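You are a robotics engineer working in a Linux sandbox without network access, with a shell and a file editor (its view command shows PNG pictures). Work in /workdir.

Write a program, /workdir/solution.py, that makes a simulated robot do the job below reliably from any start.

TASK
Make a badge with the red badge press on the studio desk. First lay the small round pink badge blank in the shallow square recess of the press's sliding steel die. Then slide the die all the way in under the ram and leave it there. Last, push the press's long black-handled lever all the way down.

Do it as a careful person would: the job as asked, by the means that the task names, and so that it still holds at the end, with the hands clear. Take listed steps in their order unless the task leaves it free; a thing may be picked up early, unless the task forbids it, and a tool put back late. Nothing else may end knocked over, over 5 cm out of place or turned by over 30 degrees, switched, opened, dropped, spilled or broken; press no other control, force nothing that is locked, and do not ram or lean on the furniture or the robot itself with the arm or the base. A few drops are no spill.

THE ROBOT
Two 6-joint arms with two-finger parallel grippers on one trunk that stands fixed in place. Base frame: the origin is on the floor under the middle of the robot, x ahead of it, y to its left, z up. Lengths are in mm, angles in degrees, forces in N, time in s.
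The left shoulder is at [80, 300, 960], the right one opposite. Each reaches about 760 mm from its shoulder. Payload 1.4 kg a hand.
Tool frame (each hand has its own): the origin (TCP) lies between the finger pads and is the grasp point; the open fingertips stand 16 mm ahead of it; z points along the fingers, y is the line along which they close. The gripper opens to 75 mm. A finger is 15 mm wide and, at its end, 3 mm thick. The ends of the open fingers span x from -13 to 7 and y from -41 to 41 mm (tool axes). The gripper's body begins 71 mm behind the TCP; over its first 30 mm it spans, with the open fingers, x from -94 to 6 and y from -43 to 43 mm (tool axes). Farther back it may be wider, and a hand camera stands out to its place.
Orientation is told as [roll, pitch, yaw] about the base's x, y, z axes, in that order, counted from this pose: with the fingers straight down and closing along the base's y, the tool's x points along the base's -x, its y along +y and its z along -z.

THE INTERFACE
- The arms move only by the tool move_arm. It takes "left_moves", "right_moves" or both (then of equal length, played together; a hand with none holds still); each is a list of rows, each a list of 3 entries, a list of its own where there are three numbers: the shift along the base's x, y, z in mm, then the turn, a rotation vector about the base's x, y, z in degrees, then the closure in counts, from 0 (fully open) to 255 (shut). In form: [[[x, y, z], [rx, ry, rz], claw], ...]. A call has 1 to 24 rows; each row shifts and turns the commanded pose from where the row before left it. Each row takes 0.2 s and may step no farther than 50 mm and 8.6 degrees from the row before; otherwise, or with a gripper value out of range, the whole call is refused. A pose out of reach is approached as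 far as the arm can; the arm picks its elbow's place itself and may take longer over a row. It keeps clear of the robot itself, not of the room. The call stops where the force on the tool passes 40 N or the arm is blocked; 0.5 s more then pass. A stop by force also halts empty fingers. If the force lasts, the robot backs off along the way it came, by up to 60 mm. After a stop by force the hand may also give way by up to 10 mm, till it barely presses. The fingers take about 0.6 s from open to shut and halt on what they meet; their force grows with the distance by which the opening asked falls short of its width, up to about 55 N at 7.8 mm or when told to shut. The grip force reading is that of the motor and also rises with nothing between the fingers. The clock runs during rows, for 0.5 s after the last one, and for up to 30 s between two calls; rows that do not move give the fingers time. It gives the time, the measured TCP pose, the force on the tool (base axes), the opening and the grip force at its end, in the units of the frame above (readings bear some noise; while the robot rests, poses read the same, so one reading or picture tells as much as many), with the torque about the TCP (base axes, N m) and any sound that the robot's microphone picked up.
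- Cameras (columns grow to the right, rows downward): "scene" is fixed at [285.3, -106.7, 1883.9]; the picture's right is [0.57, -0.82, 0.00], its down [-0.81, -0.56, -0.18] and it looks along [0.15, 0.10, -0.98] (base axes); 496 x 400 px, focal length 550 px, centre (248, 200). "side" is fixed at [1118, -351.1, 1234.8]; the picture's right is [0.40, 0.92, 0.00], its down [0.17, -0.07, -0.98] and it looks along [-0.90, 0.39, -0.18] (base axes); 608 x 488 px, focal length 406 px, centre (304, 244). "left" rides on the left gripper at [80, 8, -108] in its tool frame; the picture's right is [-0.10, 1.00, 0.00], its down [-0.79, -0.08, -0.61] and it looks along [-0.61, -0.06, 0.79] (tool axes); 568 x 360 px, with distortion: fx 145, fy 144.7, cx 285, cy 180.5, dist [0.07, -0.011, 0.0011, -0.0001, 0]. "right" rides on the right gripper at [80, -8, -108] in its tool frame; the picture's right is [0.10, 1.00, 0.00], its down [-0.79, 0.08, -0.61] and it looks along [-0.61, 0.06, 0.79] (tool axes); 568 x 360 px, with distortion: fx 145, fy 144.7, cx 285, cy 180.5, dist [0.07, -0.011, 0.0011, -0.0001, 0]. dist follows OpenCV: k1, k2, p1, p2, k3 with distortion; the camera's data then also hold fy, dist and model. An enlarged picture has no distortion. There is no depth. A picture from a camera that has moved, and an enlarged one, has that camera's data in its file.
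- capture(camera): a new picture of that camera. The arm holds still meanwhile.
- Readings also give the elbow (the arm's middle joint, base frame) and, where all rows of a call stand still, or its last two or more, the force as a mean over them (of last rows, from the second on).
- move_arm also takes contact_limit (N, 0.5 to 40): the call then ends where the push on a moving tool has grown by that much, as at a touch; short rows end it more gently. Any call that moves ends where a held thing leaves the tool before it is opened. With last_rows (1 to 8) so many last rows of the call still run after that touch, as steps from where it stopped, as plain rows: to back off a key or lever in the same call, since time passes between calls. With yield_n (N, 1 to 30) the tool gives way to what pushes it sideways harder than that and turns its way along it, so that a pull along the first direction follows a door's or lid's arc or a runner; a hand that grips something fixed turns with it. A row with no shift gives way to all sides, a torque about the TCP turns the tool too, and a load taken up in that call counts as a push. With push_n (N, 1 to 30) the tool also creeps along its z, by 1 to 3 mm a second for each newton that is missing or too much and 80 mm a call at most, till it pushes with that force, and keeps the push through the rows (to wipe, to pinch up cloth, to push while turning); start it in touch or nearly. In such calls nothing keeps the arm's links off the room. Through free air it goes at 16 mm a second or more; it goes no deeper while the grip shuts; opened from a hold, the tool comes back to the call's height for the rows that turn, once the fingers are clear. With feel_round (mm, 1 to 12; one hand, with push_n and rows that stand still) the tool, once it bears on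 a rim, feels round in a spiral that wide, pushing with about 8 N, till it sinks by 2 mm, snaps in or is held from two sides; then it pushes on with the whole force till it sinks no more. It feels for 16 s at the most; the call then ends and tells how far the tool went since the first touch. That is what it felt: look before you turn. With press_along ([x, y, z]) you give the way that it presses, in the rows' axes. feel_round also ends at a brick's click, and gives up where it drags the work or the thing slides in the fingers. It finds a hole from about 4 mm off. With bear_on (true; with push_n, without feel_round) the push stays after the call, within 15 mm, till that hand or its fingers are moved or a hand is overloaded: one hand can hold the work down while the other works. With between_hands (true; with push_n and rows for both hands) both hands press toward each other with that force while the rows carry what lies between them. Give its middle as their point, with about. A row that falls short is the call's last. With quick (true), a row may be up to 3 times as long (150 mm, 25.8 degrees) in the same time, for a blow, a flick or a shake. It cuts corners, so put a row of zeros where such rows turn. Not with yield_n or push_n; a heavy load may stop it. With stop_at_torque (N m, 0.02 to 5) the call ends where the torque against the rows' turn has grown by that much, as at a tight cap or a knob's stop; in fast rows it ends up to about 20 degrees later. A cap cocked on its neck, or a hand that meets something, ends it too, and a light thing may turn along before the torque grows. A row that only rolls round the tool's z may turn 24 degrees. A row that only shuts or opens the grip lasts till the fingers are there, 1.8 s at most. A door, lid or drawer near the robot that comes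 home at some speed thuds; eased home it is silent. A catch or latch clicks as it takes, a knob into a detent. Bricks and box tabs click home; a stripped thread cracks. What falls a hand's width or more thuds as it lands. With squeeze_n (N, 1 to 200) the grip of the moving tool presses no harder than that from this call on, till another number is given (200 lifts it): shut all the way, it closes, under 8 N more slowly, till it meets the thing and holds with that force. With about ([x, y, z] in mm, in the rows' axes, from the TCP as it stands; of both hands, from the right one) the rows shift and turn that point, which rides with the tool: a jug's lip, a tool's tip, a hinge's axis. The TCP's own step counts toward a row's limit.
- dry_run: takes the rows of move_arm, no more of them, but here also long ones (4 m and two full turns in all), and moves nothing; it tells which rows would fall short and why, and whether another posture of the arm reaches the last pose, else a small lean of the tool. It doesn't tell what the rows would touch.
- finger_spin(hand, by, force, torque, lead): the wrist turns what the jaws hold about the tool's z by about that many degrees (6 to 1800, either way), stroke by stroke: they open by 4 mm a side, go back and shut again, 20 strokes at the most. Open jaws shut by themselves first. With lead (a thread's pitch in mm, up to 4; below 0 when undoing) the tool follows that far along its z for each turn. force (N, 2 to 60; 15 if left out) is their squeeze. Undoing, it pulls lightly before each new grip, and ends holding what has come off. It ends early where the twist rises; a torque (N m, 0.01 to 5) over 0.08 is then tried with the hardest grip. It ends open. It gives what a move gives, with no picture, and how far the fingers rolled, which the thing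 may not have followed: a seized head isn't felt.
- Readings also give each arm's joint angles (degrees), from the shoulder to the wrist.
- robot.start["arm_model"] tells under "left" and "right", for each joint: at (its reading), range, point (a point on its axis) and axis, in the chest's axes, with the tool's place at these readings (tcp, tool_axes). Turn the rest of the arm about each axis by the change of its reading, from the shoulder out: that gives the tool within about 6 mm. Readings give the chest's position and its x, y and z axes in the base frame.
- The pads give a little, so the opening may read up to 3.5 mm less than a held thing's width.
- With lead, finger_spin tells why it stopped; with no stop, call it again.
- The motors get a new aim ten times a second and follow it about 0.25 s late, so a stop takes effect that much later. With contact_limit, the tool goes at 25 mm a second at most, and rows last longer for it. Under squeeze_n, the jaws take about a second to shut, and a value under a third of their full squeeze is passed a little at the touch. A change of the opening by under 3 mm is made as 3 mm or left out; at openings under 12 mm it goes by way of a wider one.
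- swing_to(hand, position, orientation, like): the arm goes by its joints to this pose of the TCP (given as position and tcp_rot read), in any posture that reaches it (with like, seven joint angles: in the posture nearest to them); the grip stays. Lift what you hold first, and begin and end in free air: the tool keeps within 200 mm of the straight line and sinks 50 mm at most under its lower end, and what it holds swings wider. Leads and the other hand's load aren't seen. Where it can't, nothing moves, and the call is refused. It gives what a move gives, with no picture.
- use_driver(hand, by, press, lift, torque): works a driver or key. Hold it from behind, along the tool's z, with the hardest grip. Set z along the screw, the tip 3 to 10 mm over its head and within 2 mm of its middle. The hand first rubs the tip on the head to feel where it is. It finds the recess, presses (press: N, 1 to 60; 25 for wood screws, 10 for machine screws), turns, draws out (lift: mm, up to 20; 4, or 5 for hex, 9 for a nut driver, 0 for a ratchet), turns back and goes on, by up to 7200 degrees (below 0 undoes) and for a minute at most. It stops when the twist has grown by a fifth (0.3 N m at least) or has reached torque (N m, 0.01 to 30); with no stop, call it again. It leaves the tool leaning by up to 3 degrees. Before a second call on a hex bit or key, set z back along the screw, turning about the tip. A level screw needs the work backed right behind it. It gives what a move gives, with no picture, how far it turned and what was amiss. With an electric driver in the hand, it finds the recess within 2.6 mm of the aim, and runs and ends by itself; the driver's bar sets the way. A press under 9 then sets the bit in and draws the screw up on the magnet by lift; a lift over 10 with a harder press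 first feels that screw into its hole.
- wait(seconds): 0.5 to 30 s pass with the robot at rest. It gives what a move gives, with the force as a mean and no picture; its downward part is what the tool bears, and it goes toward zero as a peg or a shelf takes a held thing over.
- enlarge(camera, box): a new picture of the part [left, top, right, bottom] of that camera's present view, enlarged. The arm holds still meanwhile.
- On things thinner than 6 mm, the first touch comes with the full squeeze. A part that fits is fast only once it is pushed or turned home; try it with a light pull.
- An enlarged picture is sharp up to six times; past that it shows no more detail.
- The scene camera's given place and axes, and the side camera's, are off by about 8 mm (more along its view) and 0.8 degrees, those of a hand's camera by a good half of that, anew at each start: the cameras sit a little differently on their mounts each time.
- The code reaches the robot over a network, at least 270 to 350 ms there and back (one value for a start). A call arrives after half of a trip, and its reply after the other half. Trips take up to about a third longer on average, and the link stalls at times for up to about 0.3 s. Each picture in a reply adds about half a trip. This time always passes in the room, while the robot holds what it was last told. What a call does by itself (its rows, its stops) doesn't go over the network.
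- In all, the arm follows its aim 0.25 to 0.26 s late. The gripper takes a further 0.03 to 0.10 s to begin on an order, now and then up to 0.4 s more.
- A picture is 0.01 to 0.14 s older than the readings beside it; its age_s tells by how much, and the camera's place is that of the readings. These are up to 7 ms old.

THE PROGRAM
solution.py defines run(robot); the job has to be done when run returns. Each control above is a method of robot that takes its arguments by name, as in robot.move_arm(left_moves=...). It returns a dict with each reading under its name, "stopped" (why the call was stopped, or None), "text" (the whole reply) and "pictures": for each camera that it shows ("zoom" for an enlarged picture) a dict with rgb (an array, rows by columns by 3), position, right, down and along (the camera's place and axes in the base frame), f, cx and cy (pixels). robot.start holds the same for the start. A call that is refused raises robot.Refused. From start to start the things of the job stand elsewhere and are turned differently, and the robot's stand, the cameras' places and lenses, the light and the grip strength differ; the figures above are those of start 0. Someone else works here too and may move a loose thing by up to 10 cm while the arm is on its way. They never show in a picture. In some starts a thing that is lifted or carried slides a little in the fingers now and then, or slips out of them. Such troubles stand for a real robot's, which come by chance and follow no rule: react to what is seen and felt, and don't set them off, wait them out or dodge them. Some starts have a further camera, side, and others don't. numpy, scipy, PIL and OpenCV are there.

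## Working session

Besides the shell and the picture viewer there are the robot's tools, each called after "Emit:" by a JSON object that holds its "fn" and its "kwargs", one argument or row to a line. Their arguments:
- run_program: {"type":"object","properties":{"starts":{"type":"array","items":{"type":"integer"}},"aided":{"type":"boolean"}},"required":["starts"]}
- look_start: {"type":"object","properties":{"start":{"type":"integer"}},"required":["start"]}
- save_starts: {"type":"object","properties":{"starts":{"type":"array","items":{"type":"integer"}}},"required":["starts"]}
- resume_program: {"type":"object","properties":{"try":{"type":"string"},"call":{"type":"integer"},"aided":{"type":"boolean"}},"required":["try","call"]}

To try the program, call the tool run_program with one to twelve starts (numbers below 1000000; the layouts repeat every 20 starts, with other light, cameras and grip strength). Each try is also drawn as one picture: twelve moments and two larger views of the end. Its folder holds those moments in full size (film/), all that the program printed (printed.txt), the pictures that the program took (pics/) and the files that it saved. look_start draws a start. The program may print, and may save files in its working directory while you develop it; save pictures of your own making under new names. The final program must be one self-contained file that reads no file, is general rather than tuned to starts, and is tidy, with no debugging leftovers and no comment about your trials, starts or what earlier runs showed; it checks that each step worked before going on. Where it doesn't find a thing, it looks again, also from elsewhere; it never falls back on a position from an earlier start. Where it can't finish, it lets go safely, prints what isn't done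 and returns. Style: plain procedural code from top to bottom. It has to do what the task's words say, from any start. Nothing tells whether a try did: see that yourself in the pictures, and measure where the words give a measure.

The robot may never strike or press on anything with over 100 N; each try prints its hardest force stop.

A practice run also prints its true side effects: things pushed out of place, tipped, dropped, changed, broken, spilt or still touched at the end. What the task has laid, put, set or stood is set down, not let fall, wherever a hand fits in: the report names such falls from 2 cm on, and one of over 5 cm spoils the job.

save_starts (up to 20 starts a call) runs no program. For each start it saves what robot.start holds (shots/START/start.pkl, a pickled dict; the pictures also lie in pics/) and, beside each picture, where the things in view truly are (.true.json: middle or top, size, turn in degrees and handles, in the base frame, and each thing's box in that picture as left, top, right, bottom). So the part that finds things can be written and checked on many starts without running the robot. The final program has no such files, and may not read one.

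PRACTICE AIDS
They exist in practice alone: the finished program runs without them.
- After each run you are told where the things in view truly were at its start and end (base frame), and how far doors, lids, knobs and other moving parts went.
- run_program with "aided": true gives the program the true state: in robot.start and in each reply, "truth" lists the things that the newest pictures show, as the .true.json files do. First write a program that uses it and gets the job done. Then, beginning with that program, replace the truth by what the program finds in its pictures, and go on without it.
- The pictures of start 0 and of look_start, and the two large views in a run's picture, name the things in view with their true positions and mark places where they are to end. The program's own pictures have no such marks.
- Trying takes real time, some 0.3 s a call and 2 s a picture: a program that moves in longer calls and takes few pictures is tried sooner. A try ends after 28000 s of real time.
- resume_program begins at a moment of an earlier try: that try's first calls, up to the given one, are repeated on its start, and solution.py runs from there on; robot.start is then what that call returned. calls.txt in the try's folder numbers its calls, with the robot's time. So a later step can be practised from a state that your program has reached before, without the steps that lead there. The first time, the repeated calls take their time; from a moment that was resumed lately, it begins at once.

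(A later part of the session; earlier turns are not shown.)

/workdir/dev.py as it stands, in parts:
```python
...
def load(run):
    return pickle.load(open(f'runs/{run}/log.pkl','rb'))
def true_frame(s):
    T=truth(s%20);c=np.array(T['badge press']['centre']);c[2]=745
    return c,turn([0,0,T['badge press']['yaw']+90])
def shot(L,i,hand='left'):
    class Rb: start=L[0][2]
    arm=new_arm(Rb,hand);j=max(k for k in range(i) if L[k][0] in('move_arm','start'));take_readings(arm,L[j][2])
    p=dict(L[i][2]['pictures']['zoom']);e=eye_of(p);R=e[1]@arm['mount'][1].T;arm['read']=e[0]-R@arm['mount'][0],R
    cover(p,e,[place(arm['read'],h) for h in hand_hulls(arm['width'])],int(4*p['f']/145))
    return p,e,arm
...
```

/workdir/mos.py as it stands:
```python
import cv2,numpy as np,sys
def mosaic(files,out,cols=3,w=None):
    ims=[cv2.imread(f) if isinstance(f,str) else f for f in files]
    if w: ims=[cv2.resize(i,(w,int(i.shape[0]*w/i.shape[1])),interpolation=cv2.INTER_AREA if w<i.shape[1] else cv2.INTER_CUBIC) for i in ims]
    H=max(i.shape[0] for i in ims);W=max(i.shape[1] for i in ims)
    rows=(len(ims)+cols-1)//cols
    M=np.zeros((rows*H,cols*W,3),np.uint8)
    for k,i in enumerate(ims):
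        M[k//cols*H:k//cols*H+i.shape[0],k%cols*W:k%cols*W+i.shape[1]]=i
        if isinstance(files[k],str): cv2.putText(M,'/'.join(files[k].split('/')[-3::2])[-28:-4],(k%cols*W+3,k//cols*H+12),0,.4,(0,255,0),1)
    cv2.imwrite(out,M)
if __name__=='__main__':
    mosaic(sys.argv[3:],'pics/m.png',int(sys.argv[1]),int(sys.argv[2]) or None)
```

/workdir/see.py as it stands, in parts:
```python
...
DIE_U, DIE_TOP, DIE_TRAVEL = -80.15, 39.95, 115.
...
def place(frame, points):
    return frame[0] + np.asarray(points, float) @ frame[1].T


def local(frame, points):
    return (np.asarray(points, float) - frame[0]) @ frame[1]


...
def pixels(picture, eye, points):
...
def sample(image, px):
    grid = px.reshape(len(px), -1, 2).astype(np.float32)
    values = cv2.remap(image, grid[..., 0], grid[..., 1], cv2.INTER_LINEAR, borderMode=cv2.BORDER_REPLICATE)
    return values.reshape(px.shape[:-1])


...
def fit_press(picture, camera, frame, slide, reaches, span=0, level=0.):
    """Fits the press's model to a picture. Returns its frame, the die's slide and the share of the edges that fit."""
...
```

```bash
cd /workdir && cat act.py
```

```text
# ---------------------------------------------------------------- the arm

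def new_arm(robot, hand):
    """What is known of one arm. Its skew is the rotation from the tool's true orientation to the one that is read."""
    model = robot.start['arm_model'][hand]
    joints = [number for number, axis in enumerate(model['axis']) if any(axis)]
    chest = np.array(robot.start['chest position']), np.array(robot.start['chest axes']).T
    u, _, vt = np.linalg.svd(chest[1] @ np.array(model['tool_axes']).T)
    arm = {'hand': hand, 'side': 1 if hand == 'left' else -1, 'joints': joints,
           'angles': np.array(model['at'])[joints], 'limits': np.array(model['range'])[joints],
           'points': place(chest, np.array(model['point'])[joints]),
           'axes': unit(np.array(model['axis'])[joints] @ chest[1].T), 'home': (place(chest, model['tcp']), u @ vt),
           'claw': 0, 'skew': np.eye(3), 'lens': robot.start['pictures'][hand], 'lens shift': None}
    take_readings(arm, robot.start)
    arm['aim'] = arm['read']
    eye = eye_of(arm['lens'])
    arm['mount'] = local(arm['read'], eye[0]), arm['read'][1].T @ eye[1]
    return arm


def take_readings(arm, reply):
    hand = arm['hand']
    rotation = Rotation.from_euler('xyz', reply[hand + '_tcp_rot'], degrees=True).as_matrix() @ DOWNWARD
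    arm['read'] = np.array(reply[hand + '_position'], float), rotation
    arm['width'] = reply[hand + '_gripper_width']
    arm['force'] = np.array(reply[hand + '_contact_force'], float)


def tool_of(arm):
    return arm['read'][0], arm['skew'].T @ arm['read'][1]


def chain(arm, angles):
    """The tool's pose and the joints' points and axes at these joint angles."""
    link, points, axes = (np.zeros(3), np.eye(3)), [], []
    spins = Rotation.from_rotvec(arm['axes'] * (angles - arm['angles'])[:, None], degrees=True).as_matrix()
    for point, axis, spin in zip(arm['points'], arm['axes'], spins):
        points.append(place(link, point))
        axes.append(link[1] @ axis)
        link = place(link, point - spin @ point), link[1] @ spin
    return (place(link, arm['home'][0]), link[1] @ arm['home'][1]), np.array(points), np.array(axes)


def joint_angles(arm, pose, margin=4.):
    """The joint angles for a pose, this far within their limits; None where it is out of reach."""
    angles = arm['angles'].copy()
    angles[0] += arm['axes'][0][2] * (heading(pose[0] - arm['points'][0]) - heading(arm['home'][0] - arm['points'][0]))
    low, high = arm['limits'][:, 0] + margin, arm['limits'][:, 1] - margin
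    low[2] += 12
    for _ in range(30):
        tool, points, axes = chain(arm, angles)
        error = np.r_[pose[0] - tool[0], 200 * np.radians(twist(arm['skew'] @ pose[1] @ tool[1].T))]
        if length(error) < .2:
            return angles
        jacobian = np.c_[np.cross(axes, tool[0] - points), 200 * axes].T
        step = np.degrees(np.linalg.solve(jacobian.T @ jacobian + 25 * np.eye(6), jacobian.T @ error))
        angles = np.clip(angles + step * min(1, 25 / np.abs(step).max()), low, high)
    return None


def leaning(yaw, pitch, roll=0.):
    """The tool's orientation with the fingers leaning from straight down by pitch, toward the heading yaw."""
    return turn([0, 0, yaw]) @ turn([0, -pitch, 0]) @ DOWNWARD @ turn([0, 0, roll])


def with_tip_at(point, rotation):
    return point - rotation @ TIP, rotation


def least_pitch(arm, pose_at, lowest, margin=4.):
    """The smallest pitch from lowest on at which pose_at(pitch) is in reach; None if there is none."""
    return next((pitch for pitch in np.arange(lowest, 100., 2.) if joint_angles(arm, pose_at(pitch), margin) is not None),
                None)


def claw_for(width):
    return int(np.clip(round((75 - width) * 3.4), 0, 255))


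def command(robot, arm, aims, width=None, stride=40., **options):
    """Takes the commanded pose through these poses, as they are read. Returns whether the arm went on to the end."""
    if width is not None:
        arm['claw'] = claw_for(width)
    rows = []
    for aim in aims:
        shift, spin = aim[0] - arm['aim'][0], twist(aim[1] @ arm['aim'][1].T)
        count = int(max(length(shift) / stride, length(spin) / 7)) + 1
        rows += [[(shift / count).tolist(), (spin / count).tolist(), arm['claw']]] * count
        arm['aim'] = aim
    for first in range(0, len(rows), 24):
        reply = robot.move_arm(**{arm['hand'] + '_moves': rows[first:first + 24]}, **options)
        take_readings(arm, reply)
        if reply['stopped']:
            arm['aim'] = arm['read']
            return False
    return True


def aim_for(arm, pose):
    """The command for a true pose, allowing for how the tool trails its command now."""
    return arm['aim'][0] + pose[0] - arm['read'][0], arm['skew'] @ pose[1] @ arm['read'][1].T @ arm['aim'][1]


def move(robot, arm, poses, width=None, stride=40.):
    return command(robot, arm, [aim_for(arm, pose) for pose in poses], width, stride)


def shifted(pose, shift):
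    return pose[0] + shift, pose[1]


def set_fingers(robot, arm, width, **options):
    return command(robot, arm, [arm['aim']], width, **options)


def bearing_aim(arm, pose, point, force):
    """The command under which the soft joints hold this pose while the hand puts that force on a point."""
    angles = joint_angles(arm, pose, 0.)
    if angles is None:
        raise RuntimeError('the arm does not reach')
    _, points, axes = chain(arm, angles)
    give = np.cross(axes, point - points) @ force / STIFFNESS
    return chain(arm, angles + np.degrees(give))[0]


def travel(robot, arm, press, pose, width=None):
    """Goes to a pose in free air: up and out in front of the press first, where the way leads past it."""
    here, there = local(press['frame'], tool_of(arm)[0]), local(press['frame'], pose[0])
    poses = []
    if length(there - here) > 90:
        lifted = here + UP * max(90 - here[2], 0)
        poses.append((place(press['frame'], lifted), tool_of(arm)[1]))
        if here[0] > -190 and min(here[1], there[1]) < 110 and max(here[1], there[1]) > -110:
            poses.append((place(press['frame'], [min(lifted[0], -130), lifted[1], lifted[2]]), tool_of(arm)[1]))
            poses.append((place(press['frame'], [min(there[0], -130), there[1], max(there[2], 90)]), pose[1]))
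        elif there[2] < 70:
            poses.append(shifted(pose, UP * (70 - there[2])))
    move(robot, arm, poses + [pose], width)
    if length(tool_of(arm)[0] - pose[0]) > 6:
        move(robot, arm, [pose])
    note('travel', local(press['frame'], pose[0]), 'miss', tool_of(arm)[0] - pose[0])


# ---------------------------------------------------------------- looking

def enlarged(robot, camera, lens, eye, point, radius):
    """An enlarged picture of what lies within radius of a point."""
    size = np.array(lens['rgb'].shape[1::-1])
    centre = pixels(lens, eye, point)
    extent = length(pixels(lens, eye, point + radius * eye[1].T[:2]) - centre).max()
    half = size * np.clip(extent / size[1], 1 / 12, 1 / 2)
    centre = np.clip(centre, half, size - half)
    box = [int(round(edge)) for edge in np.r_[centre - half, centre + half]]
    return dict(robot.enlarge(camera=camera, box=box)['pictures']['zoom'])


def hand_eye(arm):
    """The true pose of the hand's camera."""
    tool = tool_of(arm)
    shift = 0 if arm['lens shift'] is None else arm['lens shift']
    return place(tool, arm['mount'][0] + shift), tool[1] @ arm['mount'][1]


def hand_picture(robot, arm, point, radius):
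    """An enlarged picture from the hand's camera, with the fingers marked as hidden, and the camera's pose."""
    picture = enlarged(robot, arm['hand'], arm['lens'], hand_eye(arm), point, radius)
    position, axes = eye_of(picture)
    rotation = axes @ arm['mount'][1].T
    arm['read'] = position - rotation @ arm['mount'][0], rotation
    margin = int((5 if arm['lens shift'] is None else 1) * picture['f'] / 145)
    cover(picture, hand_eye(arm), [place(tool_of(arm), hull) for hull in hand_hulls(arm['width'])], margin)
    return picture, hand_eye(arm)


def straighten(arm, rotation, point):
    """Books a rotation that the hand's camera wrongly sees as the arm's skew, and corrects a point seen with it."""
    arm['skew'] = arm['skew'] @ rotation
    return arm['read'][0] + rotation.T @ (point - arm['read'][0])


def calibrate_lens(robot, arm):
    """Finds from the fingertips, at two openings, how far the hand's camera sits off its given place."""
    shots = []
    for width in (24, 70):
        set_fingers(robot, arm, width)
        picture, eye = hand_picture(robot, arm, place(tool_of(arm), APEX), 42)
        shots.append((picture, eye, tool_of(arm), arm['width']))
    found = [find_tips(shot[0], other[0], *shot[1:]) for shot, other in zip(shots, shots[::-1])]
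    if any(tips is None for tips in found):
        note('tips not found')
        return

    def misses(x):
        return np.ravel([pixels(picture, (eye[0] + tool[1] @ x[:3], eye[1] @ turn([0, 0, x[3]])),
                                place(tool, fingertips(width))) - tips
                         for (picture, eye, tool, width), tips in zip(shots, found)])

    fit = least_squares(misses, np.zeros(4))
    note('lens', fit.x, 'res', fit.fun)
    if np.abs(fit.fun).max() < 2.5 and length(fit.x[:3]) < 20:
        arm['lens shift'] = fit.x[:3]


def find_press(robot, arms):
    """Finds the press with the fixed cameras, drawing the hands back if they are in the way."""
    for attempt in range(3):
        for camera in ('scene', 'side'):
            if camera in robot.start['pictures']:
                frame, slide, share = press_from_afar(robot.capture(camera=camera)['pictures'][camera])
                note('afar', camera, frame[0], share)
                if share > .7 - .08 * attempt:
                    frame = frame[0], turn([0, 0, heading(frame[1][:, 0])])
                    return {'frame': frame, 'frame from afar': frame, 'slide': slide}
        for arm in arms:
            move(robot, arm, [shifted(tool_of(arm), [-50, 50 * arm['side'], 20])])
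    raise RuntimeError('the press was not found')


def look_at_press(robot, arm, press, rough=False, blank=None):
    """Measures the press, and with it the arm's skew, with the hand's camera. Returns whether the model fitted."""
    frame = press['frame']
    target = place(frame, [-65 + press['slide'] * .4, 0, 25])
    picture, eye = hand_picture(robot, arm, target, 125 if rough else 75)
    if blank is not None:
        cover(picture, eye, [circle(blank, UP, np.array([23.]), np.arange(12) * np.pi / 6)[0]], 6)
    for span in ((10,) if rough else (0, 6)):
        seen, slide, share = fit_press(picture, eye, frame, press['slide'], (24, 16, 12, 8, 5, 3, 2), span)
        note('press', 'span', span, 'share', share, 'slide', slide, 'shift', local(frame, place(seen, [-80, 0, 40])) - [-80, 0, 40], 'turn', twist(seen[1] @ frame[1].T))
        if share > .55 and length(twist(seen[1] @ frame[1].T)) < 14:
            press['frame'] = straighten(arm, seen[1] @ frame[1].T, seen[0]), frame[1]
            press['slide'] = slide
            return True
    return False


def look_at_blank(robot, arm, centre, normal=UP, slack=12., slant=8.):
    """The middle of the blank's top and its normal, if the hand's camera sees it near this place."""
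    picture, eye = hand_picture(robot, arm, centre, BLANK_RADIUS + slack)
    centre, normal, share = fit_ring(picture, eye, *match_ring(picture, eye, centre, normal, slant))
    note('ring', centre, np.degrees(normal[:2]), 'share', share)
    return (centre, normal) if share > .6 else None


def blank_from_afar(robot, press):
    """Where the fixed cameras see the blank, reckoned from the press; None if they don't."""
    far = press['frame from afar']
    for camera in ('scene', 'side'):
        if camera not in robot.start['pictures']:
            continue
        whole = robot.capture(camera=camera)['pictures'][camera]
        for guess in blank_guesses(whole, eye_of(whole), far[0][2] + BLANK_HEIGHT):
            picture = enlarged(robot, camera, whole, eye_of(whole), guess, 45)
            eye = eye_of(picture)
            centre, _, share = fit_ring(picture, eye, *match_ring(picture, eye, guess, UP, 8.), firm=.2)
            note('blank afar', camera, centre, share)
            if share > .6:
                ray = unit(centre - eye[0])
                return place(press['frame'], local(far, eye[0] + ray * (guess[2] - eye[0][2]) / ray[2]))
    return None


# ---------------------------------------------------------------- the blank

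def die_yaw(arm, press):
    """The hand's heading at the die, from which its camera looks past the knob."""
    return heading(press['frame'][1][:, 0]) - 19 * arm['side']


def die_pitch(arm, press):
    spot = place(press['frame'], [DIE_U, 0, DIE_TOP])
    pitch = least_pitch(arm, lambda pitch: with_tip_at(spot, leaning(die_yaw(arm, press), pitch)), 28., 6.)
    if pitch is None:
        raise RuntimeError('the die is out of reach')
    return pitch


def survey(robot, arm, press):
    """Looks at the press from above the die, and from elsewhere if need be."""
    for spot in ([-115, 10, 115], [-150, 40, 130], [-130, -20, 150]):
        point, yaw = place(press['frame'], np.multiply(spot, [1, arm['side'], 1])), die_yaw(arm, press)
        pitch = least_pitch(arm, lambda pitch: with_tip_at(point, leaning(yaw, pitch)), 34., 8.)
        if pitch is not None:
            travel(robot, arm, press, with_tip_at(point, leaning(yaw, pitch)), 70)
            if look_at_press(robot, arm, press, rough=True):
                return
    raise RuntimeError('the hand camera does not see the press')


def grasp_turn(arm, press, centre):
    """Heading and pitch for taking the blank."""
    yaw = heading(centre - arm['points'][0])
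    pitch = least_pitch(arm, lambda pitch: with_tip_at(centre, leaning(yaw, pitch)), die_pitch(arm, press), 6.)
    return yaw, pitch


def land(robot, arm, aim, rise, width=None):
    """Comes down on a commanded pose from above, so that the joints' friction acts alike each time."""
    above = shifted(aim, UP * rise)
    return command(robot, arm, [shifted(arm['aim'], UP * (above[0][2] - arm['aim'][0][2])), above, above, aim], width, 8.)


def pick_up(robot, arm, press, centre):
    """Takes the blank by its rim. Returns its middle and normal in tool axes, or None."""
    yaw, pitch = grasp_turn(arm, press, centre)
    rotation, forward = leaning(yaw, pitch), turn([0, 0, yaw])[:, 0]
    note('pick', yaw, pitch)
    travel(robot, arm, press, with_tip_at(centre + 45 * UP - 10 * forward, rotation), 70)
    if arm['lens shift'] is None:
        calibrate_lens(robot, arm)
    seen = look_at_blank(robot, arm, centre, slack=35.)
    if seen is None:
        return None
    centre = straighten(arm, tilt_to(seen[1]), seen[0])
    move(robot, arm, [with_tip_at(centre + 8 * UP - forward, rotation)], 56, 15.)
    for attempt in range(6):
        seen = look_at_blank(robot, arm, centre)
        if seen is None:
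            return None
        centre = straighten(arm, tilt_to(seen[1]), seen[0])
        goal = with_tip_at(centre - BLANK_HEIGHT * UP - 1.5 * forward, rotation)
        tool = tool_of(arm)
        error = turn([0, 0, -yaw]) @ (place(tool, TIP) - place(goal, TIP))
        slope = np.degrees(tool[1][2, 1])
        note('grasp error', error, 'slope', slope, 'F', arm['force'])
        if abs(error[0]) < 1.8 and abs(error[1]) < 4 and error[2] < .9 and abs(slope) < 1.3:
            break
        land(robot, arm, shifted(aim_for(arm, goal), -3 * UP * (error[2] > .9)), 12)
    set_fingers(robot, arm, 0, squeeze_n=15)
    note('closed', arm['width'])
    if arm['width'] < 30:
        return None
    seen = look_at_blank(robot, arm, centre)
    note('in tool', None if seen is None else local(tool_of(arm), seen[0]) - TIP)
    command(robot, arm, [shifted(arm['aim'], 22 * UP)], stride=8.)
    return held_blank(robot, arm, (TIP + rotation.T @ (BLANK_HEIGHT * UP + 1.5 * forward), rotation.T @ UP))


def held_blank(robot, arm, grip):
    """The blank's middle and normal in tool axes, if it is still between the fingers."""
    if arm['width'] < 30:
        return None
    tool = tool_of(arm)
    seen = look_at_blank(robot, arm, place(tool, grip[0]), tool[1] @ grip[1], 8.)
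    if seen is None:
        return None
    note('held', local(tool, seen[0]) - TIP, np.degrees(seen[1][:2]), arm['width'])
    return local(tool, seen[0]), tool[1].T @ seen[1]


def set_in_recess(robot, arm, press, grip):
    pitch = np.degrees(np.arccos(-tool_of(arm)[1][2, 2]))
    rotation = leaning(die_yaw(arm, press), pitch)
    side = np.sign(local(press['frame'], tool_of(arm)[0])[1])
    way = [with_tip_at(place(press['frame'], [u, side * v, z]), rotation)
           for u, v, z in ((-95, 125, 22), (-90, 80, 40), (-85, 64, 52), (-80, 0, 52))]
    move(robot, arm, way[:1], stride=25.)
    move(robot, arm, way[1:], stride=15.)
    for attempt in range(7):
        if not look_at_press(robot, arm, press, blank=place(tool_of(arm), grip[0])):
            return False
        grip = held_blank(robot, arm, grip)
        if grip is None:
            return False
        tool = tool_of(arm)
        error = local(press['frame'], place(tool, grip[0])) - [DIE_U, 0, DIE_TOP + BLANK_HEIGHT]
        gap = local(press['frame'], place(tool, TIP))[2] - DIE_TOP
        note('place error', error, 'gap', gap, 'slope', np.degrees(tool[1][2, 1]), 'F', arm['force'])
        if np.abs(error[:2]).max() < .6 and gap < 1:
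            break
        spot = place(press['frame'], [DIE_U, 0, 0]) - (rotation @ grip[0]) * [1, 1, 0]
        goal = spot + UP * (DIE_TOP - (rotation @ TIP)[2]), rotation
        land(robot, arm, shifted(aim_for(arm, goal), -2 * UP * (gap > 1)), 12)
    set_fingers(robot, arm, 50)
    look_at_blank(robot, arm, place(press['frame'], [DIE_U, 0, DIE_TOP]))
    command(robot, arm, [shifted(arm['aim'], 60 * UP)], stride=15.)
    look_at_press(robot, arm, press)
    seen = look_at_blank(robot, arm, place(press['frame'], [DIE_U, 0, DIE_TOP]))
    note('laid', None if seen is None else local(press['frame'], seen[0]) - [DIE_U, 0, DIE_TOP + 1])
    return True


def run(robot):
    arms = [new_arm(robot, hand) for hand in ('left', 'right')]
    press = find_press(robot, arms)
    arm = arms[0]
    centre = blank_from_afar(robot, press)
    spot = local(press['frame'], centre)
    survey(robot, arm, press)
    centre = place(press['frame'], spot)
    for attempt in range(3):
        grip = pick_up(robot, arm, press, centre)
        if grip is not None:
            set_in_recess(robot, arm, press, grip)
            return
        centre = blank_from_afar(robot, press)
```

```bash
cd /workdir && cat devwrap.py dev.py show.py x_data.py summ.py; ls runs
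```

```text
# ---- development wrapper (not part of the final program)
import pickle, traceback
_LOG, _OUT = [], []
def _fmt(x):
    if isinstance(x, np.ndarray): return '[' + ' '.join('%.2f' % v for v in x.ravel()) + ']'
    if isinstance(x, (float, np.floating)): return '%.2f' % x
    return str(x)
def note(*a):
    if not _OUT: _OUT.append(open('out.txt', 'w'))
    print('#%d' % (len(_LOG) - 1), *map(_fmt, a), file=_OUT[0], flush=True)
class _Spy:
    def __init__(s, robot): s._r = robot; s.start = robot.start; s.Refused = robot.Refused; _LOG.append(('start', {}, robot.start)); s.last = None
    def __getattr__(s, name):
        def call(**k):
            r = getattr(s._r, name)(**k); _LOG.append((name, k, r))
            extra = [x[:140] for x in r['text'].split('\n') if x.startswith(('stopped', 'heard')) or 'out of reach' in x]
            if extra: note('  !!', extra)
            t = {t['name']: t for t in r.get('truth') or []}
            if name == 'move_arm' and 'badge blank' in t:
                b = t['badge blank']; now = (b['centre'], b.get('tilt'), t.get('badge press die', {}).get('now'), t.get('badge press lever', {}).get('now'), t.get('badge press', {}).get('centre'))
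                if now != s.last: note('  truth', r['clock'], *now)
                s.last = now
            return r
        return call
_run = run
def run(robot):
    try: _run(_Spy(robot))
    except Exception: note(traceback.format_exc()); print(traceback.format_exc()[-300:])
    finally: pickle.dump(_LOG, open('log.pkl', 'wb'))
import pickle,sys,time
exec(open('see.py').read());exec(open('act.py').read())
from mos import mosaic
np.set_printoptions(suppress=True,linewidth=200,precision=2)
def note(*a): pass
from summ import truth
def load(run):
    return pickle.load(open(f'runs/{run}/log.pkl','rb'))
def true_frame(s):
    T=truth(s%20);c=np.array(T['badge press']['centre']);c[2]=745
    return c,turn([0,0,T['badge press']['yaw']+90])
def shot(L,i,hand='left'):
    class Rb: start=L[0][2]
    arm=new_arm(Rb,hand);j=max(k for k in range(i) if L[k][0] in('move_arm','start'));take_readings(arm,L[j][2])
    p=dict(L[i][2]['pictures']['zoom']);e=eye_of(p);R=e[1]@arm['mount'][1].T;arm['read']=e[0]-R@arm['mount'][0],R
    cover(p,e,[place(arm['read'],h) for h in hand_hulls(arm['width'])],int(4*p['f']/145))
    return p,e,arm
def overlay(p,e,frame,slide,k=1.5,reach=3):
    eye=local(frame,e[0]),frame[1].T@e[1]
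    im=cv2.resize((255*(p['rgb'][...,::-1]/255.)**.7).astype(np.uint8),None,fx=k,fy=k,interpolation=cv2.INTER_CUBIC)
    X,N,ch,sl=visible_edges(p,eye,press_parts(slide));f,ac,g=trace_edges(p,eye,X,N,ch,reach);px=pixels(p,eye,X);r=((px-f)*ac).sum(1)
    for q,rr,gg in zip(px,r,g): cv2.circle(im,tuple(((q+.5)*k).astype(int)),1,(0,255,0) if gg and abs(rr)<.5 else (0,255,255) if gg and abs(rr)<1 else (255,0,255),-1)
    return im[::-1,::-1].copy()
import pickle,cv2,sys
from mos import mosaic
L=pickle.load(open(sys.argv[1]+'/log.pkl','rb'))
ims=[]
for i in map(int,sys.argv[3:]):
    im=list(L[i][2]['pictures'].values())[0]['rgb'][...,::-1].copy()
    if im.shape[0]>360: im=cv2.resize(im,(int(im.shape[1]*360/im.shape[0]),360),interpolation=cv2.INTER_AREA)
    elif L[i][1]['camera'] in('left','right'): im=im[::-1,::-1].copy()
    cv2.putText(im,str(i),(3,14),0,.5,(0,255,0),1);ims.append(im)
mosaic(ims,'pics/m.png',int(sys.argv[2]))

def run(robot):
    arms = [new_arm(robot, hand) for hand in ('left', 'right')]
    press = find_press(robot, arms); arm = arms[0]
    survey(robot, arm, press)
    pitch = die_pitch(arm, press); note('pitch', pitch)
    for h, dy in ((50, 0), (14, 0), (14, -8)):
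        rot = leaning(die_yaw(arm, press) + dy, pitch + (2 if dy else 0))
        pose = with_tip_at(place(press['frame'], [DIE_U, 0, DIE_TOP + h]), rot)
        move(robot, arm, [pose, pose], 39)
        look_at_press(robot, arm, press, rough=True); note('DATA', press['frame'][0], press['frame'][1], arm['skew'])
        for c, r in (([-95, 0, 30], 80), ([-88, 0, 40], 30)):
            hand_picture(robot, arm, place(press['frame'], c), r)
import pickle,json,sys,glob,os
import numpy as np
def truth(s):
    T={}
    for f in glob.glob(f'shots/{s}/pics/*.true.json'):
        for t in json.load(open(f))['things']: T[t['name']]=t
    return T
if __name__=='__main__':
  for s in sorted(int(x) for x in os.listdir('shots')):
    d=pickle.load(open(f'shots/{s}/start.pkl','rb'))
    T=truth(s)
    p=T['badge press'];b=T['badge blank'];c=T['badge press die cup'];die=T['badge press die'];l=T['badge press lever']
    print(s,list(d['pictures']),'chest',d['chest position'],'L',d['left_position'],'R',d['right_position'])
    print('   press',p['centre'],p['size'],p['yaw'],'blank',b['centre'],b['size'],'cup',c['top'],c['size'])
    print('   die',die['centre'],die['handles'],die['now'],die['shut_open'],'lever',l['handles'],l['pivot'],l['shut_open'])
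    print('   scene',d['pictures']['scene']['position'],d['pictures']['scene']['f'],d['pictures']['scene']['rgb'].shape,d['pictures']['left']['f'],d['pictures']['left']['rgb'].shape, [k for k in T if not k.startswith('badge')])
002_start0
003_start0
004_start0
005_start0
006_start0
007_start0
008_start0
009_start0
009_start11
010_start0
011_start11
011_start2
012_start10
012_start11
012_start12
012_start2
012_start5
012_start6
```

```bash
cd /workdir && for s in 2 5 6 10 11 12; do echo == $s; cat runs/012_start$s/out.txt; done; cat lev_test.py
```

```text
== 2
#1 afar scene [445.37 302.64 735.89] 0.80
#2   truth 4.70 [405.0, 434.0, 747.0] 0 0.00 -0.00 [440.0, 300.0, 840.0]
#2 travel [-117.97 11.02 132.18] miss [-0.26 0.19 -0.67]
#3 press span 10 share 0.90 slide 0.22 shift [-3.97 -1.44 18.91] turn [0.05 -2.32 -0.83]
#3 pitch 28.00
#5 press span 10 share 0.76 slide 0.03 shift [-0.27 -3.28 -0.30] turn [-0.11 0.10 -0.21]
#5 DATA [438.45 298.46 753.19] [1.00 -0.00 0.00 0.00 1.00 0.00 0.00 0.00 1.00] [1.00 0.02 -0.04 -0.02 1.00 0.00 0.04 -0.00 1.00]
#9 press span 10 share 0.89 slide 0.05 shift [0.03 0.05 -0.67] turn [0.04 -0.03 -0.00]
#9 DATA [438.46 298.48 752.52] [1.00 -0.00 0.00 0.00 1.00 0.00 0.00 0.00 1.00] [1.00 0.02 -0.04 -0.02 1.00 0.00 0.04 0.00 1.00]
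#13 press span 10 share 0.89 slide -0.04 shift [-0.36 2.20 0.21] turn [0.03 -0.04 0.17]
#13 DATA [438.08 300.66 752.73] [1.00 -0.00 0.00 0.00 1.00 0.00 0.00 0.00 1.00] [1.00 0.02 -0.04 -0.02 1.00 -0.00 0.04 0.00 1.00]
== 5
#1 afar scene [564.87 -136.83 744.92] 0.98
#2   truth 6.10 [549.0, 150.0, 747.0] 0 0.00 -0.00 [559.0, -134.0, 840.0]
#3 travel [-117.97 11.02 132.18] miss [1.98 -0.43 1.60]
#4 press span 10 share 0.79 slide 0.01 shift [-2.41 -1.67 3.65] turn [-0.35 -1.16 1.01]
#4 pitch 28.00
#6 press span 10 share 0.78 slide 0.30 shift [-0.28 -0.45 0.61] turn [-0.09 0.03 0.01]
#6 DATA [559.09 -136.05 748.72] [0.72 0.70 0.00 -0.70 0.72 -0.00 -0.00 0.00 1.00] [1.00 -0.02 -0.02 0.02 1.00 0.01 0.02 -0.01 1.00]
#10 press span 10 share 0.94 slide -0.09 shift [0.08 -0.03 0.00] turn [0.05 -0.12 -0.01]
#10 DATA [559.05 -136.16 748.72] [0.72 0.70 0.00 -0.70 0.72 -0.00 -0.00 0.00 1.00] [1.00 -0.02 -0.02 0.02 1.00 0.01 0.02 -0.01 1.00]
#14 press span 10 share 0.93 slide 0.06 shift [0.42 3.53 0.68] turn [-0.01 0.02 0.19]
#14 DATA [561.82 -133.96 749.40] [0.72 0.70 0.00 -0.70 0.72 -0.00 -0.00 0.00 1.00] [1.00 -0.02 -0.02 0.02 1.00 0.01 0.02 -0.01 1.00]
== 6
#1 afar scene [597.37 -171.97 730.29] 0.92
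#2   truth 6.00 [583.0, 89.0, 747.0] 0 0.00 -0.00 [594.0, -170.0, 840.0]
#3 travel [-117.97 11.02 132.18] miss [-4.38 3.43 -14.17]
#4 press span 10 share 0.92 slide 0.32 shift [2.65 -8.56 26.97] turn [-2.27 -1.26 -0.51]
#4 pitch 36.00
#6 press span 10 share 0.87 slide 0.01 shift [3.55 -0.79 1.91] turn [0.03 0.17 -0.14]
#6 DATA [594.62 -180.76 757.03] [0.71 0.71 0.00 -0.71 0.71 -0.00 -0.00 0.00 1.00] [1.00 0.01 -0.02 -0.01 1.00 0.04 0.02 -0.04 1.00]
#10 press span 10 share 0.93 slide 0.09 shift [-0.29 -0.86 -0.18] turn [-0.08 -0.06 0.06]
#10 DATA [593.77 -181.12 756.84] [0.71 0.71 0.00 -0.71 0.71 -0.00 -0.00 0.00 1.00] [1.00 0.01 -0.02 -0.01 1.00 0.04 0.02 -0.04 1.00]
#14 press span 10 share 0.94 slide 0.03 shift [1.66 4.04 0.28] turn [0.12 -0.02 0.21]
#14 DATA [597.80 -179.54 757.12] [0.71 0.71 0.00 -0.71 0.71 -0.00 -0.00 0.00 1.00] [1.00 0.01 -0.02 -0.01 1.00 0.04 0.02 -0.04 1.00]
== 10
#1 afar scene [563.02 -139.36 756.21] 0.93
#2   truth 5.90 [441.0, 123.0, 747.0] 0 0.00 -0.00 [559.0, -134.0, 840.0]
#2 travel [-117.97 11.02 132.18] miss [0.14 3.72 2.61]
#3 press span 10 share 0.82 slide 0.19 shift [4.08 -5.63 -3.09] turn [-0.77 -1.81 -0.33]
#3 pitch 28.00
#5 press span 10 share 0.91 slide 0.01 shift [0.38 -1.91 1.34] turn [-0.09 -0.01 -0.11]
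#5 DATA [557.90 -146.32 753.40] [0.70 0.71 0.00 -0.71 0.70 -0.00 -0.00 0.00 1.00] [1.00 0.01 -0.03 -0.01 1.00 0.02 0.03 -0.01 1.00]
#9 press span 10 share 0.95 slide 0.09 shift [0.68 -0.57 0.53] turn [-0.08 -0.07 -0.04]
#9 DATA [557.96 -147.18 753.92] [0.70 0.71 0.00 -0.71 0.70 -0.00 -0.00 0.00 1.00] [1.00 0.01 -0.03 -0.01 1.00 0.02 0.03 -0.02 1.00]
#13 press span 10 share 0.93 slide -0.05 shift [-0.69 2.74 0.78] turn [-0.09 -0.07 0.25]
#13 DATA [559.41 -144.75 754.70] [0.70 0.71 0.00 -0.71 0.70 -0.00 -0.00 0.00 1.00] [1.00 0.00 -0.03 -0.00 1.00 0.02 0.03 -0.02 1.00]
== 11
#1 afar scene [663.03 -138.56 757.59] 0.91
#2   truth 6.00 [628.0, 181.0, 747.0] 0 0.00 -0.00 [629.0, -134.0, 840.0]
#2 travel [-120.75 11.98 131.37] miss [2.91 2.03 4.54]
#3 press span 10 share 0.94 slide 0.42 shift [-31.77 -17.01 -12.50] turn [0.58 0.23 -1.02]
#3 pitch 40.00
#5 press span 10 share 0.95 slide 0.24 shift [0.02 0.42 1.73] turn [0.02 0.03 -0.05]
#5 DATA [629.77 -129.47 747.05] [0.71 0.70 0.00 -0.70 0.71 -0.00 -0.00 0.00 1.00] [1.00 0.02 0.00 -0.02 1.00 -0.01 -0.00 0.01 1.00]
#9 press span 10 share 0.96 slide 0.21 shift [-0.07 1.59 -0.13] turn [0.02 0.03 0.16]
#9 DATA [630.86 -128.30 746.93] [0.71 0.70 0.00 -0.70 0.71 -0.00 -0.00 0.00 1.00] [1.00 0.02 0.00 -0.02 1.00 -0.01 -0.01 0.01 1.00]
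#13 press span 10 share 0.95 slide 0.10 shift [-0.15 1.66 -0.49] turn [0.04 -0.09 0.02]
#13 DATA [631.87 -127.04 746.44] [0.71 0.70 0.00 -0.70 0.71 -0.00 -0.00 0.00 1.00] [1.00 0.02 0.00 -0.02 1.00 -0.01 -0.00 0.01 1.00]
== 12
#1 afar scene [534.70 -165.09 749.91] 0.92
#2   truth 6.20 [562.0, 6.0, 747.0] 0 0.00 -0.00 [523.0, -170.0, 840.0]
#2 travel [-117.97 11.02 132.18] miss [0.61 1.27 3.41]
#3 press span 10 share 0.84 slide 0.75 shift [11.28 -27.64 13.79] turn [-3.59 -3.41 -0.35]
#3 pitch 28.00
#5 press span 10 share 0.74 slide 0.05 shift [0.18 -1.58 1.41] turn [-0.15 0.56 -0.09]
#5 DATA [518.34 -188.48 761.09] [0.71 0.70 0.00 -0.70 0.71 -0.00 -0.00 0.00 1.00] [1.00 0.01 -0.05 -0.01 1.00 0.07 0.05 -0.06 1.00]
#9 press span 10 share 0.84 slide -0.17 shift [0.07 0.22 -0.98] turn [-0.08 -0.04 0.03]
#9 DATA [518.52 -188.33 760.10] [0.71 0.70 0.00 -0.70 0.71 -0.00 -0.00 0.00 1.00] [1.00 0.01 -0.05 -0.01 1.00 0.07 0.05 -0.07 1.00]
#13 press span 10 share 0.89 slide 0.20 shift [-0.15 2.65 1.45] turn [-0.01 -0.09 0.20]
#13 DATA [520.25 -186.37 761.53] [0.71 0.70 0.00 -0.70 0.71 -0.00 -0.00 0.00 1.00] [1.00 0.01 -0.05 -0.00 1.00 0.07 0.05 -0.07 1.00]
import numpy as np, pickle
from scipy.spatial.transform import Rotation
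UP=np.array([0.,0,1]);DOWNWARD=np.diag([-1.,1,-1])
STIFF=np.array([80,80,80,10,10,10.])*1000
def turn(v): return Rotation.from_rotvec(np.asarray(v,float),degrees=True).as_matrix()
def twist(R): return Rotation.from_matrix(R).as_rotvec(degrees=True)
def unit(v): return v/np.maximum(np.linalg.norm(v,axis=-1,keepdims=True),1e-9)
def make_arm(robot,hand):
    m=robot.start['arm_model'][hand];k=[i for i,a in enumerate(m['axis']) if any(a)]
    ax=np.array(robot.start['chest axes']);ch=np.array(robot.start['chest position'])
    u,_,vt=np.linalg.svd(np.array(m['tool_axes']).T)
    A=dict(hand=hand,k=k,at=np.array(m['at'])[k],lim=np.array(m['range'])[k],pt=np.array(m['point'])[k]+ch,ax=unit(np.array(m['axis'])[k]),tcp=np.array(m['tcp'])+ch,R=u@vt,claw=0)
    read(A,robot.start);A['aim']=A['now'];return A
def read(A,r):
    h=A['hand'];A['r']=r
    A['now']=np.array(r[h+'_position']),Rotation.from_euler('xyz',r[h+'_tcp_rot'],degrees=True).as_matrix()@DOWNWARD
    A['q']=np.array(r[h+'_joint angles'])[A['k']]
def chain(A,q):
    R,t,pts,axs=np.eye(3),np.zeros(3),[],[]
    Rs=Rotation.from_rotvec(A['ax']*(q-A['at'])[:,None],degrees=True).as_matrix()
    for p,a,Ri in zip(A['pt'],A['ax'],Rs):
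        pts.append(R@p+t);axs.append(R@a);t=t+R@(p-Ri@p);R=R@Ri
    return R@A['tcp']+t,R@A['R'],np.array(pts),np.array(axs)
def solve(A,p,R,margin=3):
    q=A['at'].copy();q[0]=A['at'][0]-np.degrees(np.arctan2(*(p-A['pt'][0])[1::-1])-np.arctan2(*(A['tcp']-A['pt'][0])[1::-1]))
    lo,hi=A['lim'][:,0]+margin,A['lim'][:,1]-margin
    for _ in range(40):
        a,b,pts,axs=chain(A,q)
        e=np.r_[p-a,np.radians(twist(R@b.T))*200]
        if np.linalg.norm(e)<.05: break
        J=np.c_[np.cross(axs,a-pts),axs*200].T
        d=np.degrees(np.linalg.solve(J.T@J+25*np.eye(6),J.T@e))
        q=np.clip(q+d*min(1,25/np.abs(d).max()),lo,hi)
    return q if np.linalg.norm(e)<1 else None
def go(robot,A,poses,claw=None,step=40,**k):
    if claw is not None: A['claw']=claw
    rows=[];p,R=A['aim']
    for p1,R1 in poses:
        d,w=p1-p,twist(R1@R.T);n=int(max(np.linalg.norm(d)/step,np.linalg.norm(w)/7))+1
        rows+=[[(d/n).tolist(),(w/n).tolist(),A['claw']]]*n;p,R=p1,R1
    A['aim']=p,R
    for i in range(0,len(rows),24):
        r=robot.move_arm(**{A['hand']+'_moves':rows[i:i+24]},**k);read(A,r)
        if r['stopped']: A['aim']=A['now'];break
    return r
def settle(robot,A,p,R,claw=None,n=2):
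    for i in range(n):
        go(robot,A,[(A['aim'][0]+p-A['now'][0],R@A['now'][1].T@A['aim'][1])],claw)
def run(robot):
    T={t['name']:t for t in robot.start['truth']}
    yaw=T['badge press']['yaw']+90;Rp=turn([0,0,yaw]);o=np.array(T['badge press']['centre']);o[2]=745
    W=lambda *x:o+Rp@np.array(x,float);U=lambda p:Rp.T@(p-o)
    A=make_arm(robot,'left');out=open('out.txt','w');log=[]
    ori=lambda pitch:Rp@turn([0,-pitch,0])@DOWNWARD@turn([0,0,90])
    arc=lambda e:W(102-231*np.cos(np.radians(e)),-19,190+231*np.sin(np.radians(e)))
    def pose(e,depth):
        for pitch in range(15,110):
            R=ori(pitch);p=arc(e)+R[:,2]*depth;q=solve(A,p,R,8)
            if q is not None and q[2]>15: return p,R,q,pitch
    def lead(q,e,f):
        a,b,pts,axs=chain(A,q);t=Rp@[-np.sin(np.radians(e)),0,-np.cos(np.radians(e))]
        J=np.cross(axs,arc(e)-pts);dq=J@t/STIFF
        return chain(A,q+np.degrees(dq)*f)[:2],t,(J@t)@dq
    def show(n):
        r=A['r'];t={t['name']:t for t in r['truth']};a,b=A['now'];log.append((n,r,A['aim']))
        print(n,'lev',t['badge press lever']['now'],'tcp',U(a).round(0),'pitch',np.degrees(np.arccos(-b[2,2])).round(0),'lag',np.linalg.norm(A['aim'][0]-a).round(0),'F',(Rp.T@r['left_contact_force']).round(0),'press',U(np.array(t['badge press']['centre']))[:2].round(0),[x[:110] for x in r['text'].split('\n') if not x.startswith(('left_','right_','chest','clock','left joints','stops so'))],file=out,flush=True)
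    for depth in (55,40,25,10):
        x=pose(55,depth)
        if x and x[3]<88: break
    p,R,q,pitch=x;print('depth',depth,'pitch',pitch,file=out)
    settle(robot,A,A['now'][0]+[-40,0,150],A['now'][1],n=1)
    settle(robot,A,p-R[:,2]*(depth+70),R,60);settle(robot,A,p-R[:,2]*(depth+40),R,n=1);settle(robot,A,p,R,n=1)
    go(robot,A,[A['aim']],150);show('in')
    f=2.
    for e in (50,44,38,32,26,20,14,8,3,0,-1,-1,-1,-1,-1,-1,-1,-1,-1,-1,-1):
        if e<45: depth=min(57,depth+16)
        p,R,q,pitch=pose(e,depth);f+=.6 if e>=0 else 1.5
        aim,t,c=lead(q,e,f);r=go(robot,A,[aim]);show(f'e{e} f{f:.1f} c{c:.1f} want{pitch}')
        if r['stopped']: break
        if e>=0: f+=np.clip(.7*((p-A['now'][0])@t)/c,-2,3)
    pickle.dump(log,open('log.pkl','wb'))
```

```bash
cd /workdir && cat > t12.py <<'E'
from dev import *
ims=[]
for s in (2,5,6,11):
    L=load(f'012_start{s}')
    idx=[i for i,l in enumerate(L) if l[0]=='enlarge']
    print(s,idx)
    for i in idx[4:7]:
        ims.append(L[i][2]['pictures']['zoom']['rgb'][::-1,::-1,::-1].copy())
mosaic(ims,'pics/m.png',3)
E
python3 t12.py
```

```text
2 [3, 5, 6, 7, 9, 10, 11, 13, 14, 15]
5 [4, 6, 7, 8, 10, 11, 12, 14, 15, 16]
6 [4, 6, 7, 8, 10, 11, 12, 14, 15, 16]
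11 [3, 5, 6, 7, 9, 10, 11, 13, 14, 15]
```

View /workdir/pics/m.png

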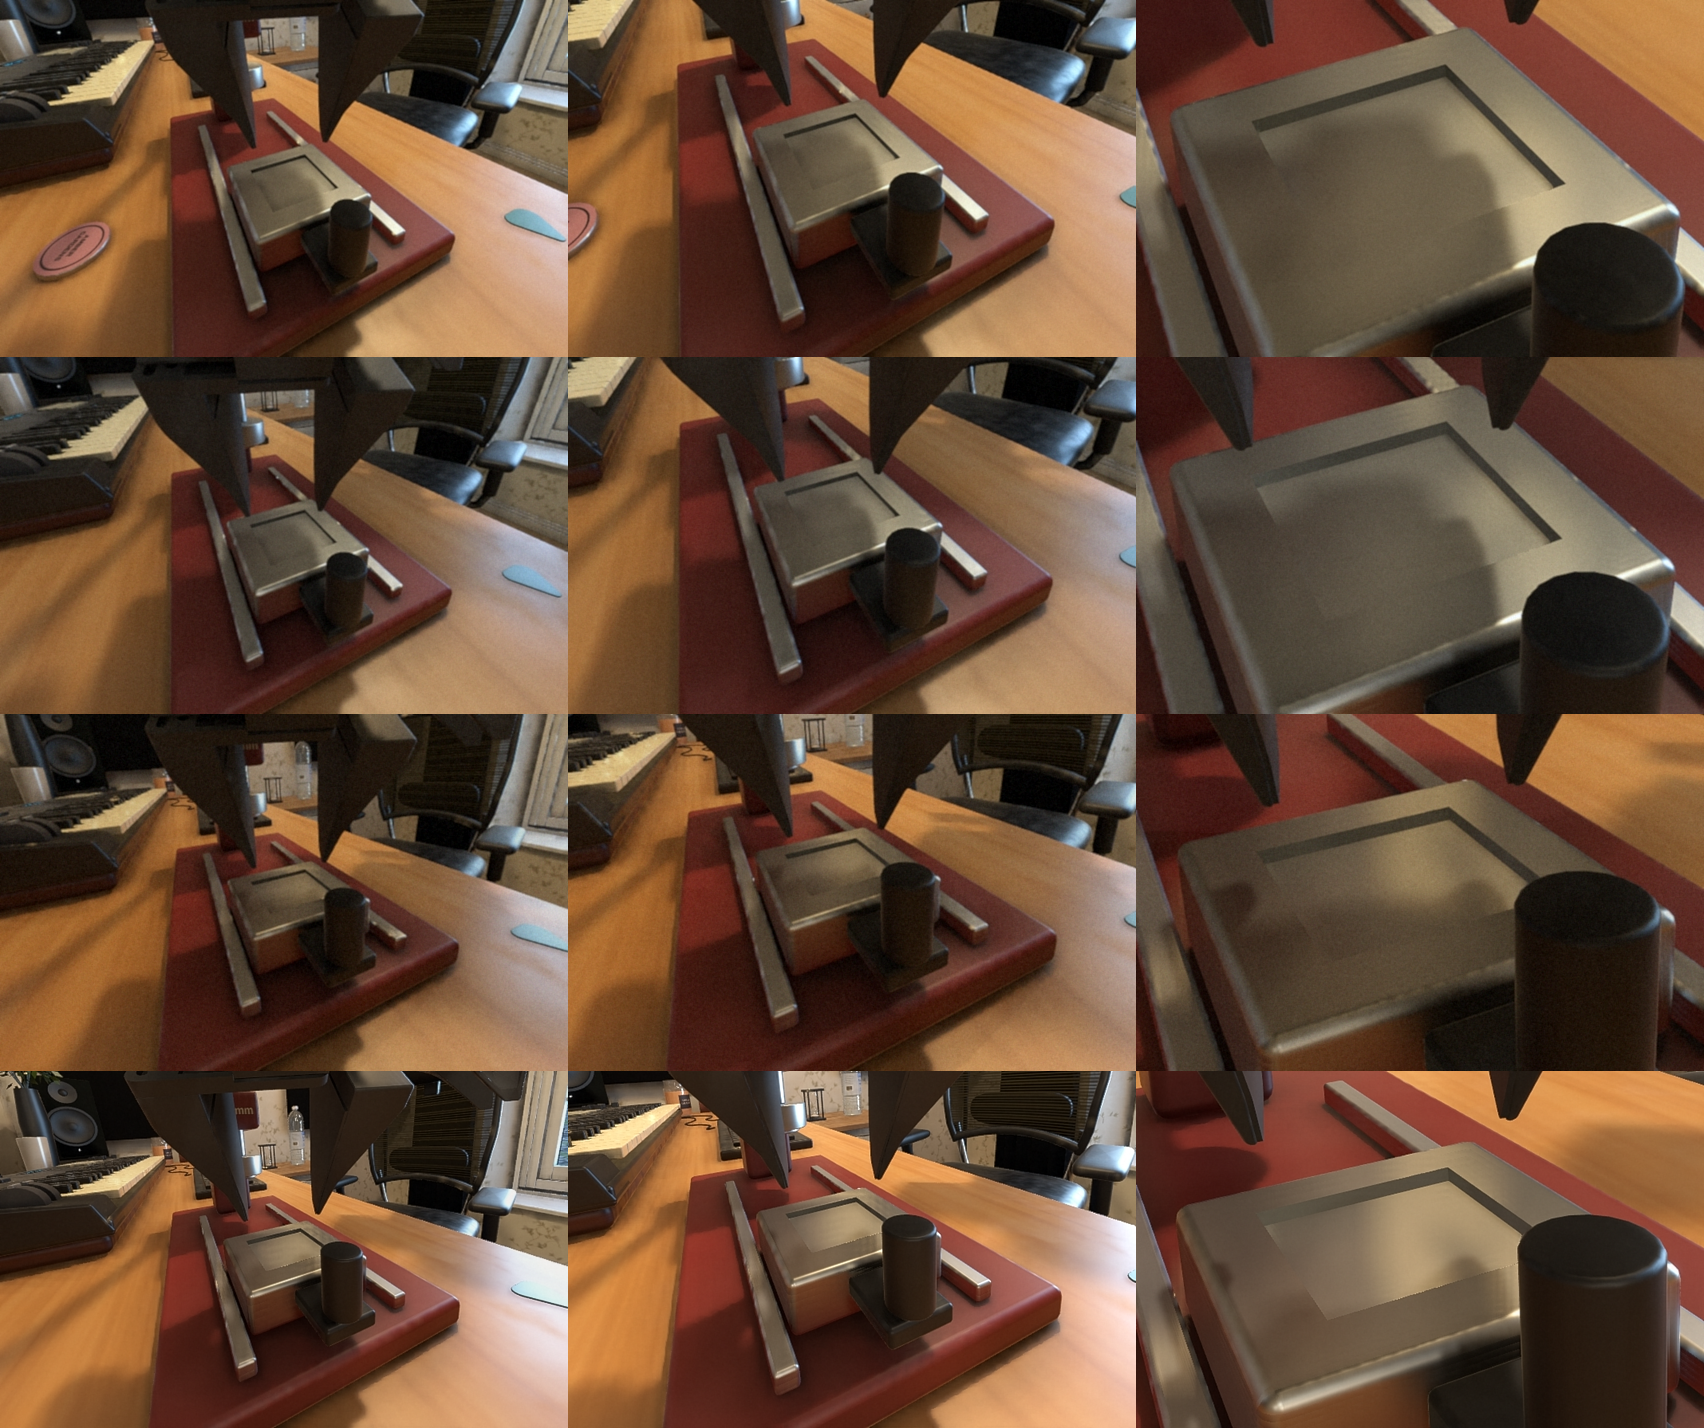

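```bash
cd /workdir && cat > t13.py <<'E'
from dev import *
ims=[]
def wall_offsets(p,e,frame,slide):
    light=p['rgb'].astype(np.float32).mean(2)
    c=DIE_U+slide;out=[]
    offs=np.arange(-4,4.01,.05)
    for kind,z,sign in (('far',DIE_TOP,1),('far',DIE_TOP-3,-1),('right',DIE_TOP,1),('right',DIE_TOP-3,-1)):
        t=np.linspace(-12,12,25) if kind=='far' else np.linspace(4,15,20)
        o,tt=np.meshgrid(offs,t)
        P=np.stack([c+20.6+o,tt,z+0*o],-1) if kind=='far' else np.stack([c+tt,-20.6-o,z+0*o],-1)
        prof=sample(light,pixels(p,e,place(frame,P))).mean(0)
        d=np.gradient(cv2.GaussianBlur(prof[None],(0,0),4)[0])*sign
        m=np.abs(offs)<2
        out.append(offs[m][d[m].argmax()])
    return np.array(out)
for s in (2,5,6,10,11,12):
    L=load(f'012_start{s}')
    idx=[i for i,l in enumerate(L) if l[0]=='enlarge']
    tf=true_frame(s)
    for k in (4,7):
        p,e,arm=shot(L,idx[k])
        fr,sl,sh=fit_press(p,e,tf,0.,(24,16,12,8,5,3,2),10)
        fr,sl,sh=fit_press(p,e,fr,sl,(5,3,2))
        p2,e2,_=shot(L,idx[k+1]);fr2,sl2,sh2=fit_press(p2,e2,fr,sl,(5,3,2))
        p3,e3,_=shot(L,idx[k+2])
        print(s,k,'share %.2f slide %.2f'%(sh,sl),wall_offsets(p3,e3,fr,sl),'| mid %.2f %.2f'%(sh2,sl2),wall_offsets(p3,e3,fr2,sl2),'d',local(fr,place(fr2,[DIE_U+sl2,0,40]))-[DIE_U+sl,0,40], 'cam moved',e3[0]-e[0])
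E
python3 t13.py
```

```text
2 4 share 0.90 slide 0.06 [ 0.45  0.5  -0.05 -0.  ] | mid 0.87 0.06 [0.4  0.45 0.05 0.1 ] d [-0.02  0.11  0.05] cam moved [ 0.   0.  -0.1]
2 7 share 0.89 slide -0.03 [0.55 0.65 0.1  0.15] | mid 0.88 0.03 [0.3  0.4  0.05 0.1 ] d [0.1  0.07 0.1 ] cam moved [0. 0. 0.]
5 4 share 0.94 slide -0.09 [0.5  0.5  0.05 0.05] | mid 0.93 0.10 [0.2  0.25 0.1  0.1 ] d [0.19 0.1  0.05] cam moved [-0.1  0.  -0.1]
5 7 share 0.92 slide 0.05 [0.35 0.5  0.1  0.1 ] | mid 0.91 0.05 [0.25 0.4  0.05 0.05] d [-0.02 -0.04  0.04] cam moved [0. 0. 0.]
6 4 share 0.89 slide 0.09 [ 0.3   0.35 -0.05 -0.  ] | mid 0.93 -0.08 [0.35 0.4  0.1  0.15] d [-0.07  0.21  0.01] cam moved [-0.1  0.  -0.1]
6 7 share 0.94 slide 0.03 [-0.15 -0.05 -0.2  -0.2 ] | mid 0.90 -0.03 [0.25 0.35 0.1  0.05] d [-0.1   0.12 -0.18] cam moved [ 0.   0.1 -0.2]
10 4 share 0.95 slide 0.10 [0.25 0.2  0.1  0.1 ] | mid 0.94 0.06 [0.4  0.4  0.25 0.25] d [-0.09  0.12 -0.04] cam moved [-0.1  0.   0. ]
10 7 share 0.93 slide -0.05 [0.35 0.35 0.05 0.05] | mid 0.94 0.03 [0.3 0.3 0.2 0.2] d [ 0.13  0.12 -0.05] cam moved [0.1 0.  0. ]
11 4 share 0.96 slide 0.22 [0.5  0.45 0.25 0.25] | mid 0.96 0.19 [0.55 0.5  0.2  0.25] d [-0.03 -0.01 -0.  ] cam moved [0. 0. 0.]
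11 7 share 0.95 slide 0.10 [0.45 0.45 0.2  0.15] | mid 0.96 0.09 [0.35 0.4  0.2  0.15] d [-0.06  0.12  0.06] cam moved [0.1 0.1 0. ]
12 4 share 0.85 slide -0.16 [ 0.6   0.55 -0.15 -0.15] | mid 0.84 0.14 [ 0.4   0.35 -0.1  -0.05] d [ 0.28  0.08 -0.08] cam moved [ 0.   0.  -0.1]
12 7 share 0.89 slide 0.19 [ 0.1   0.15 -0.    0.1 ] | mid 0.93 0.09 [ 0.25  0.35 -0.    0.2 ] d [-0.1   0.03 -0.06] cam moved [0.1 0.  0.2]
```

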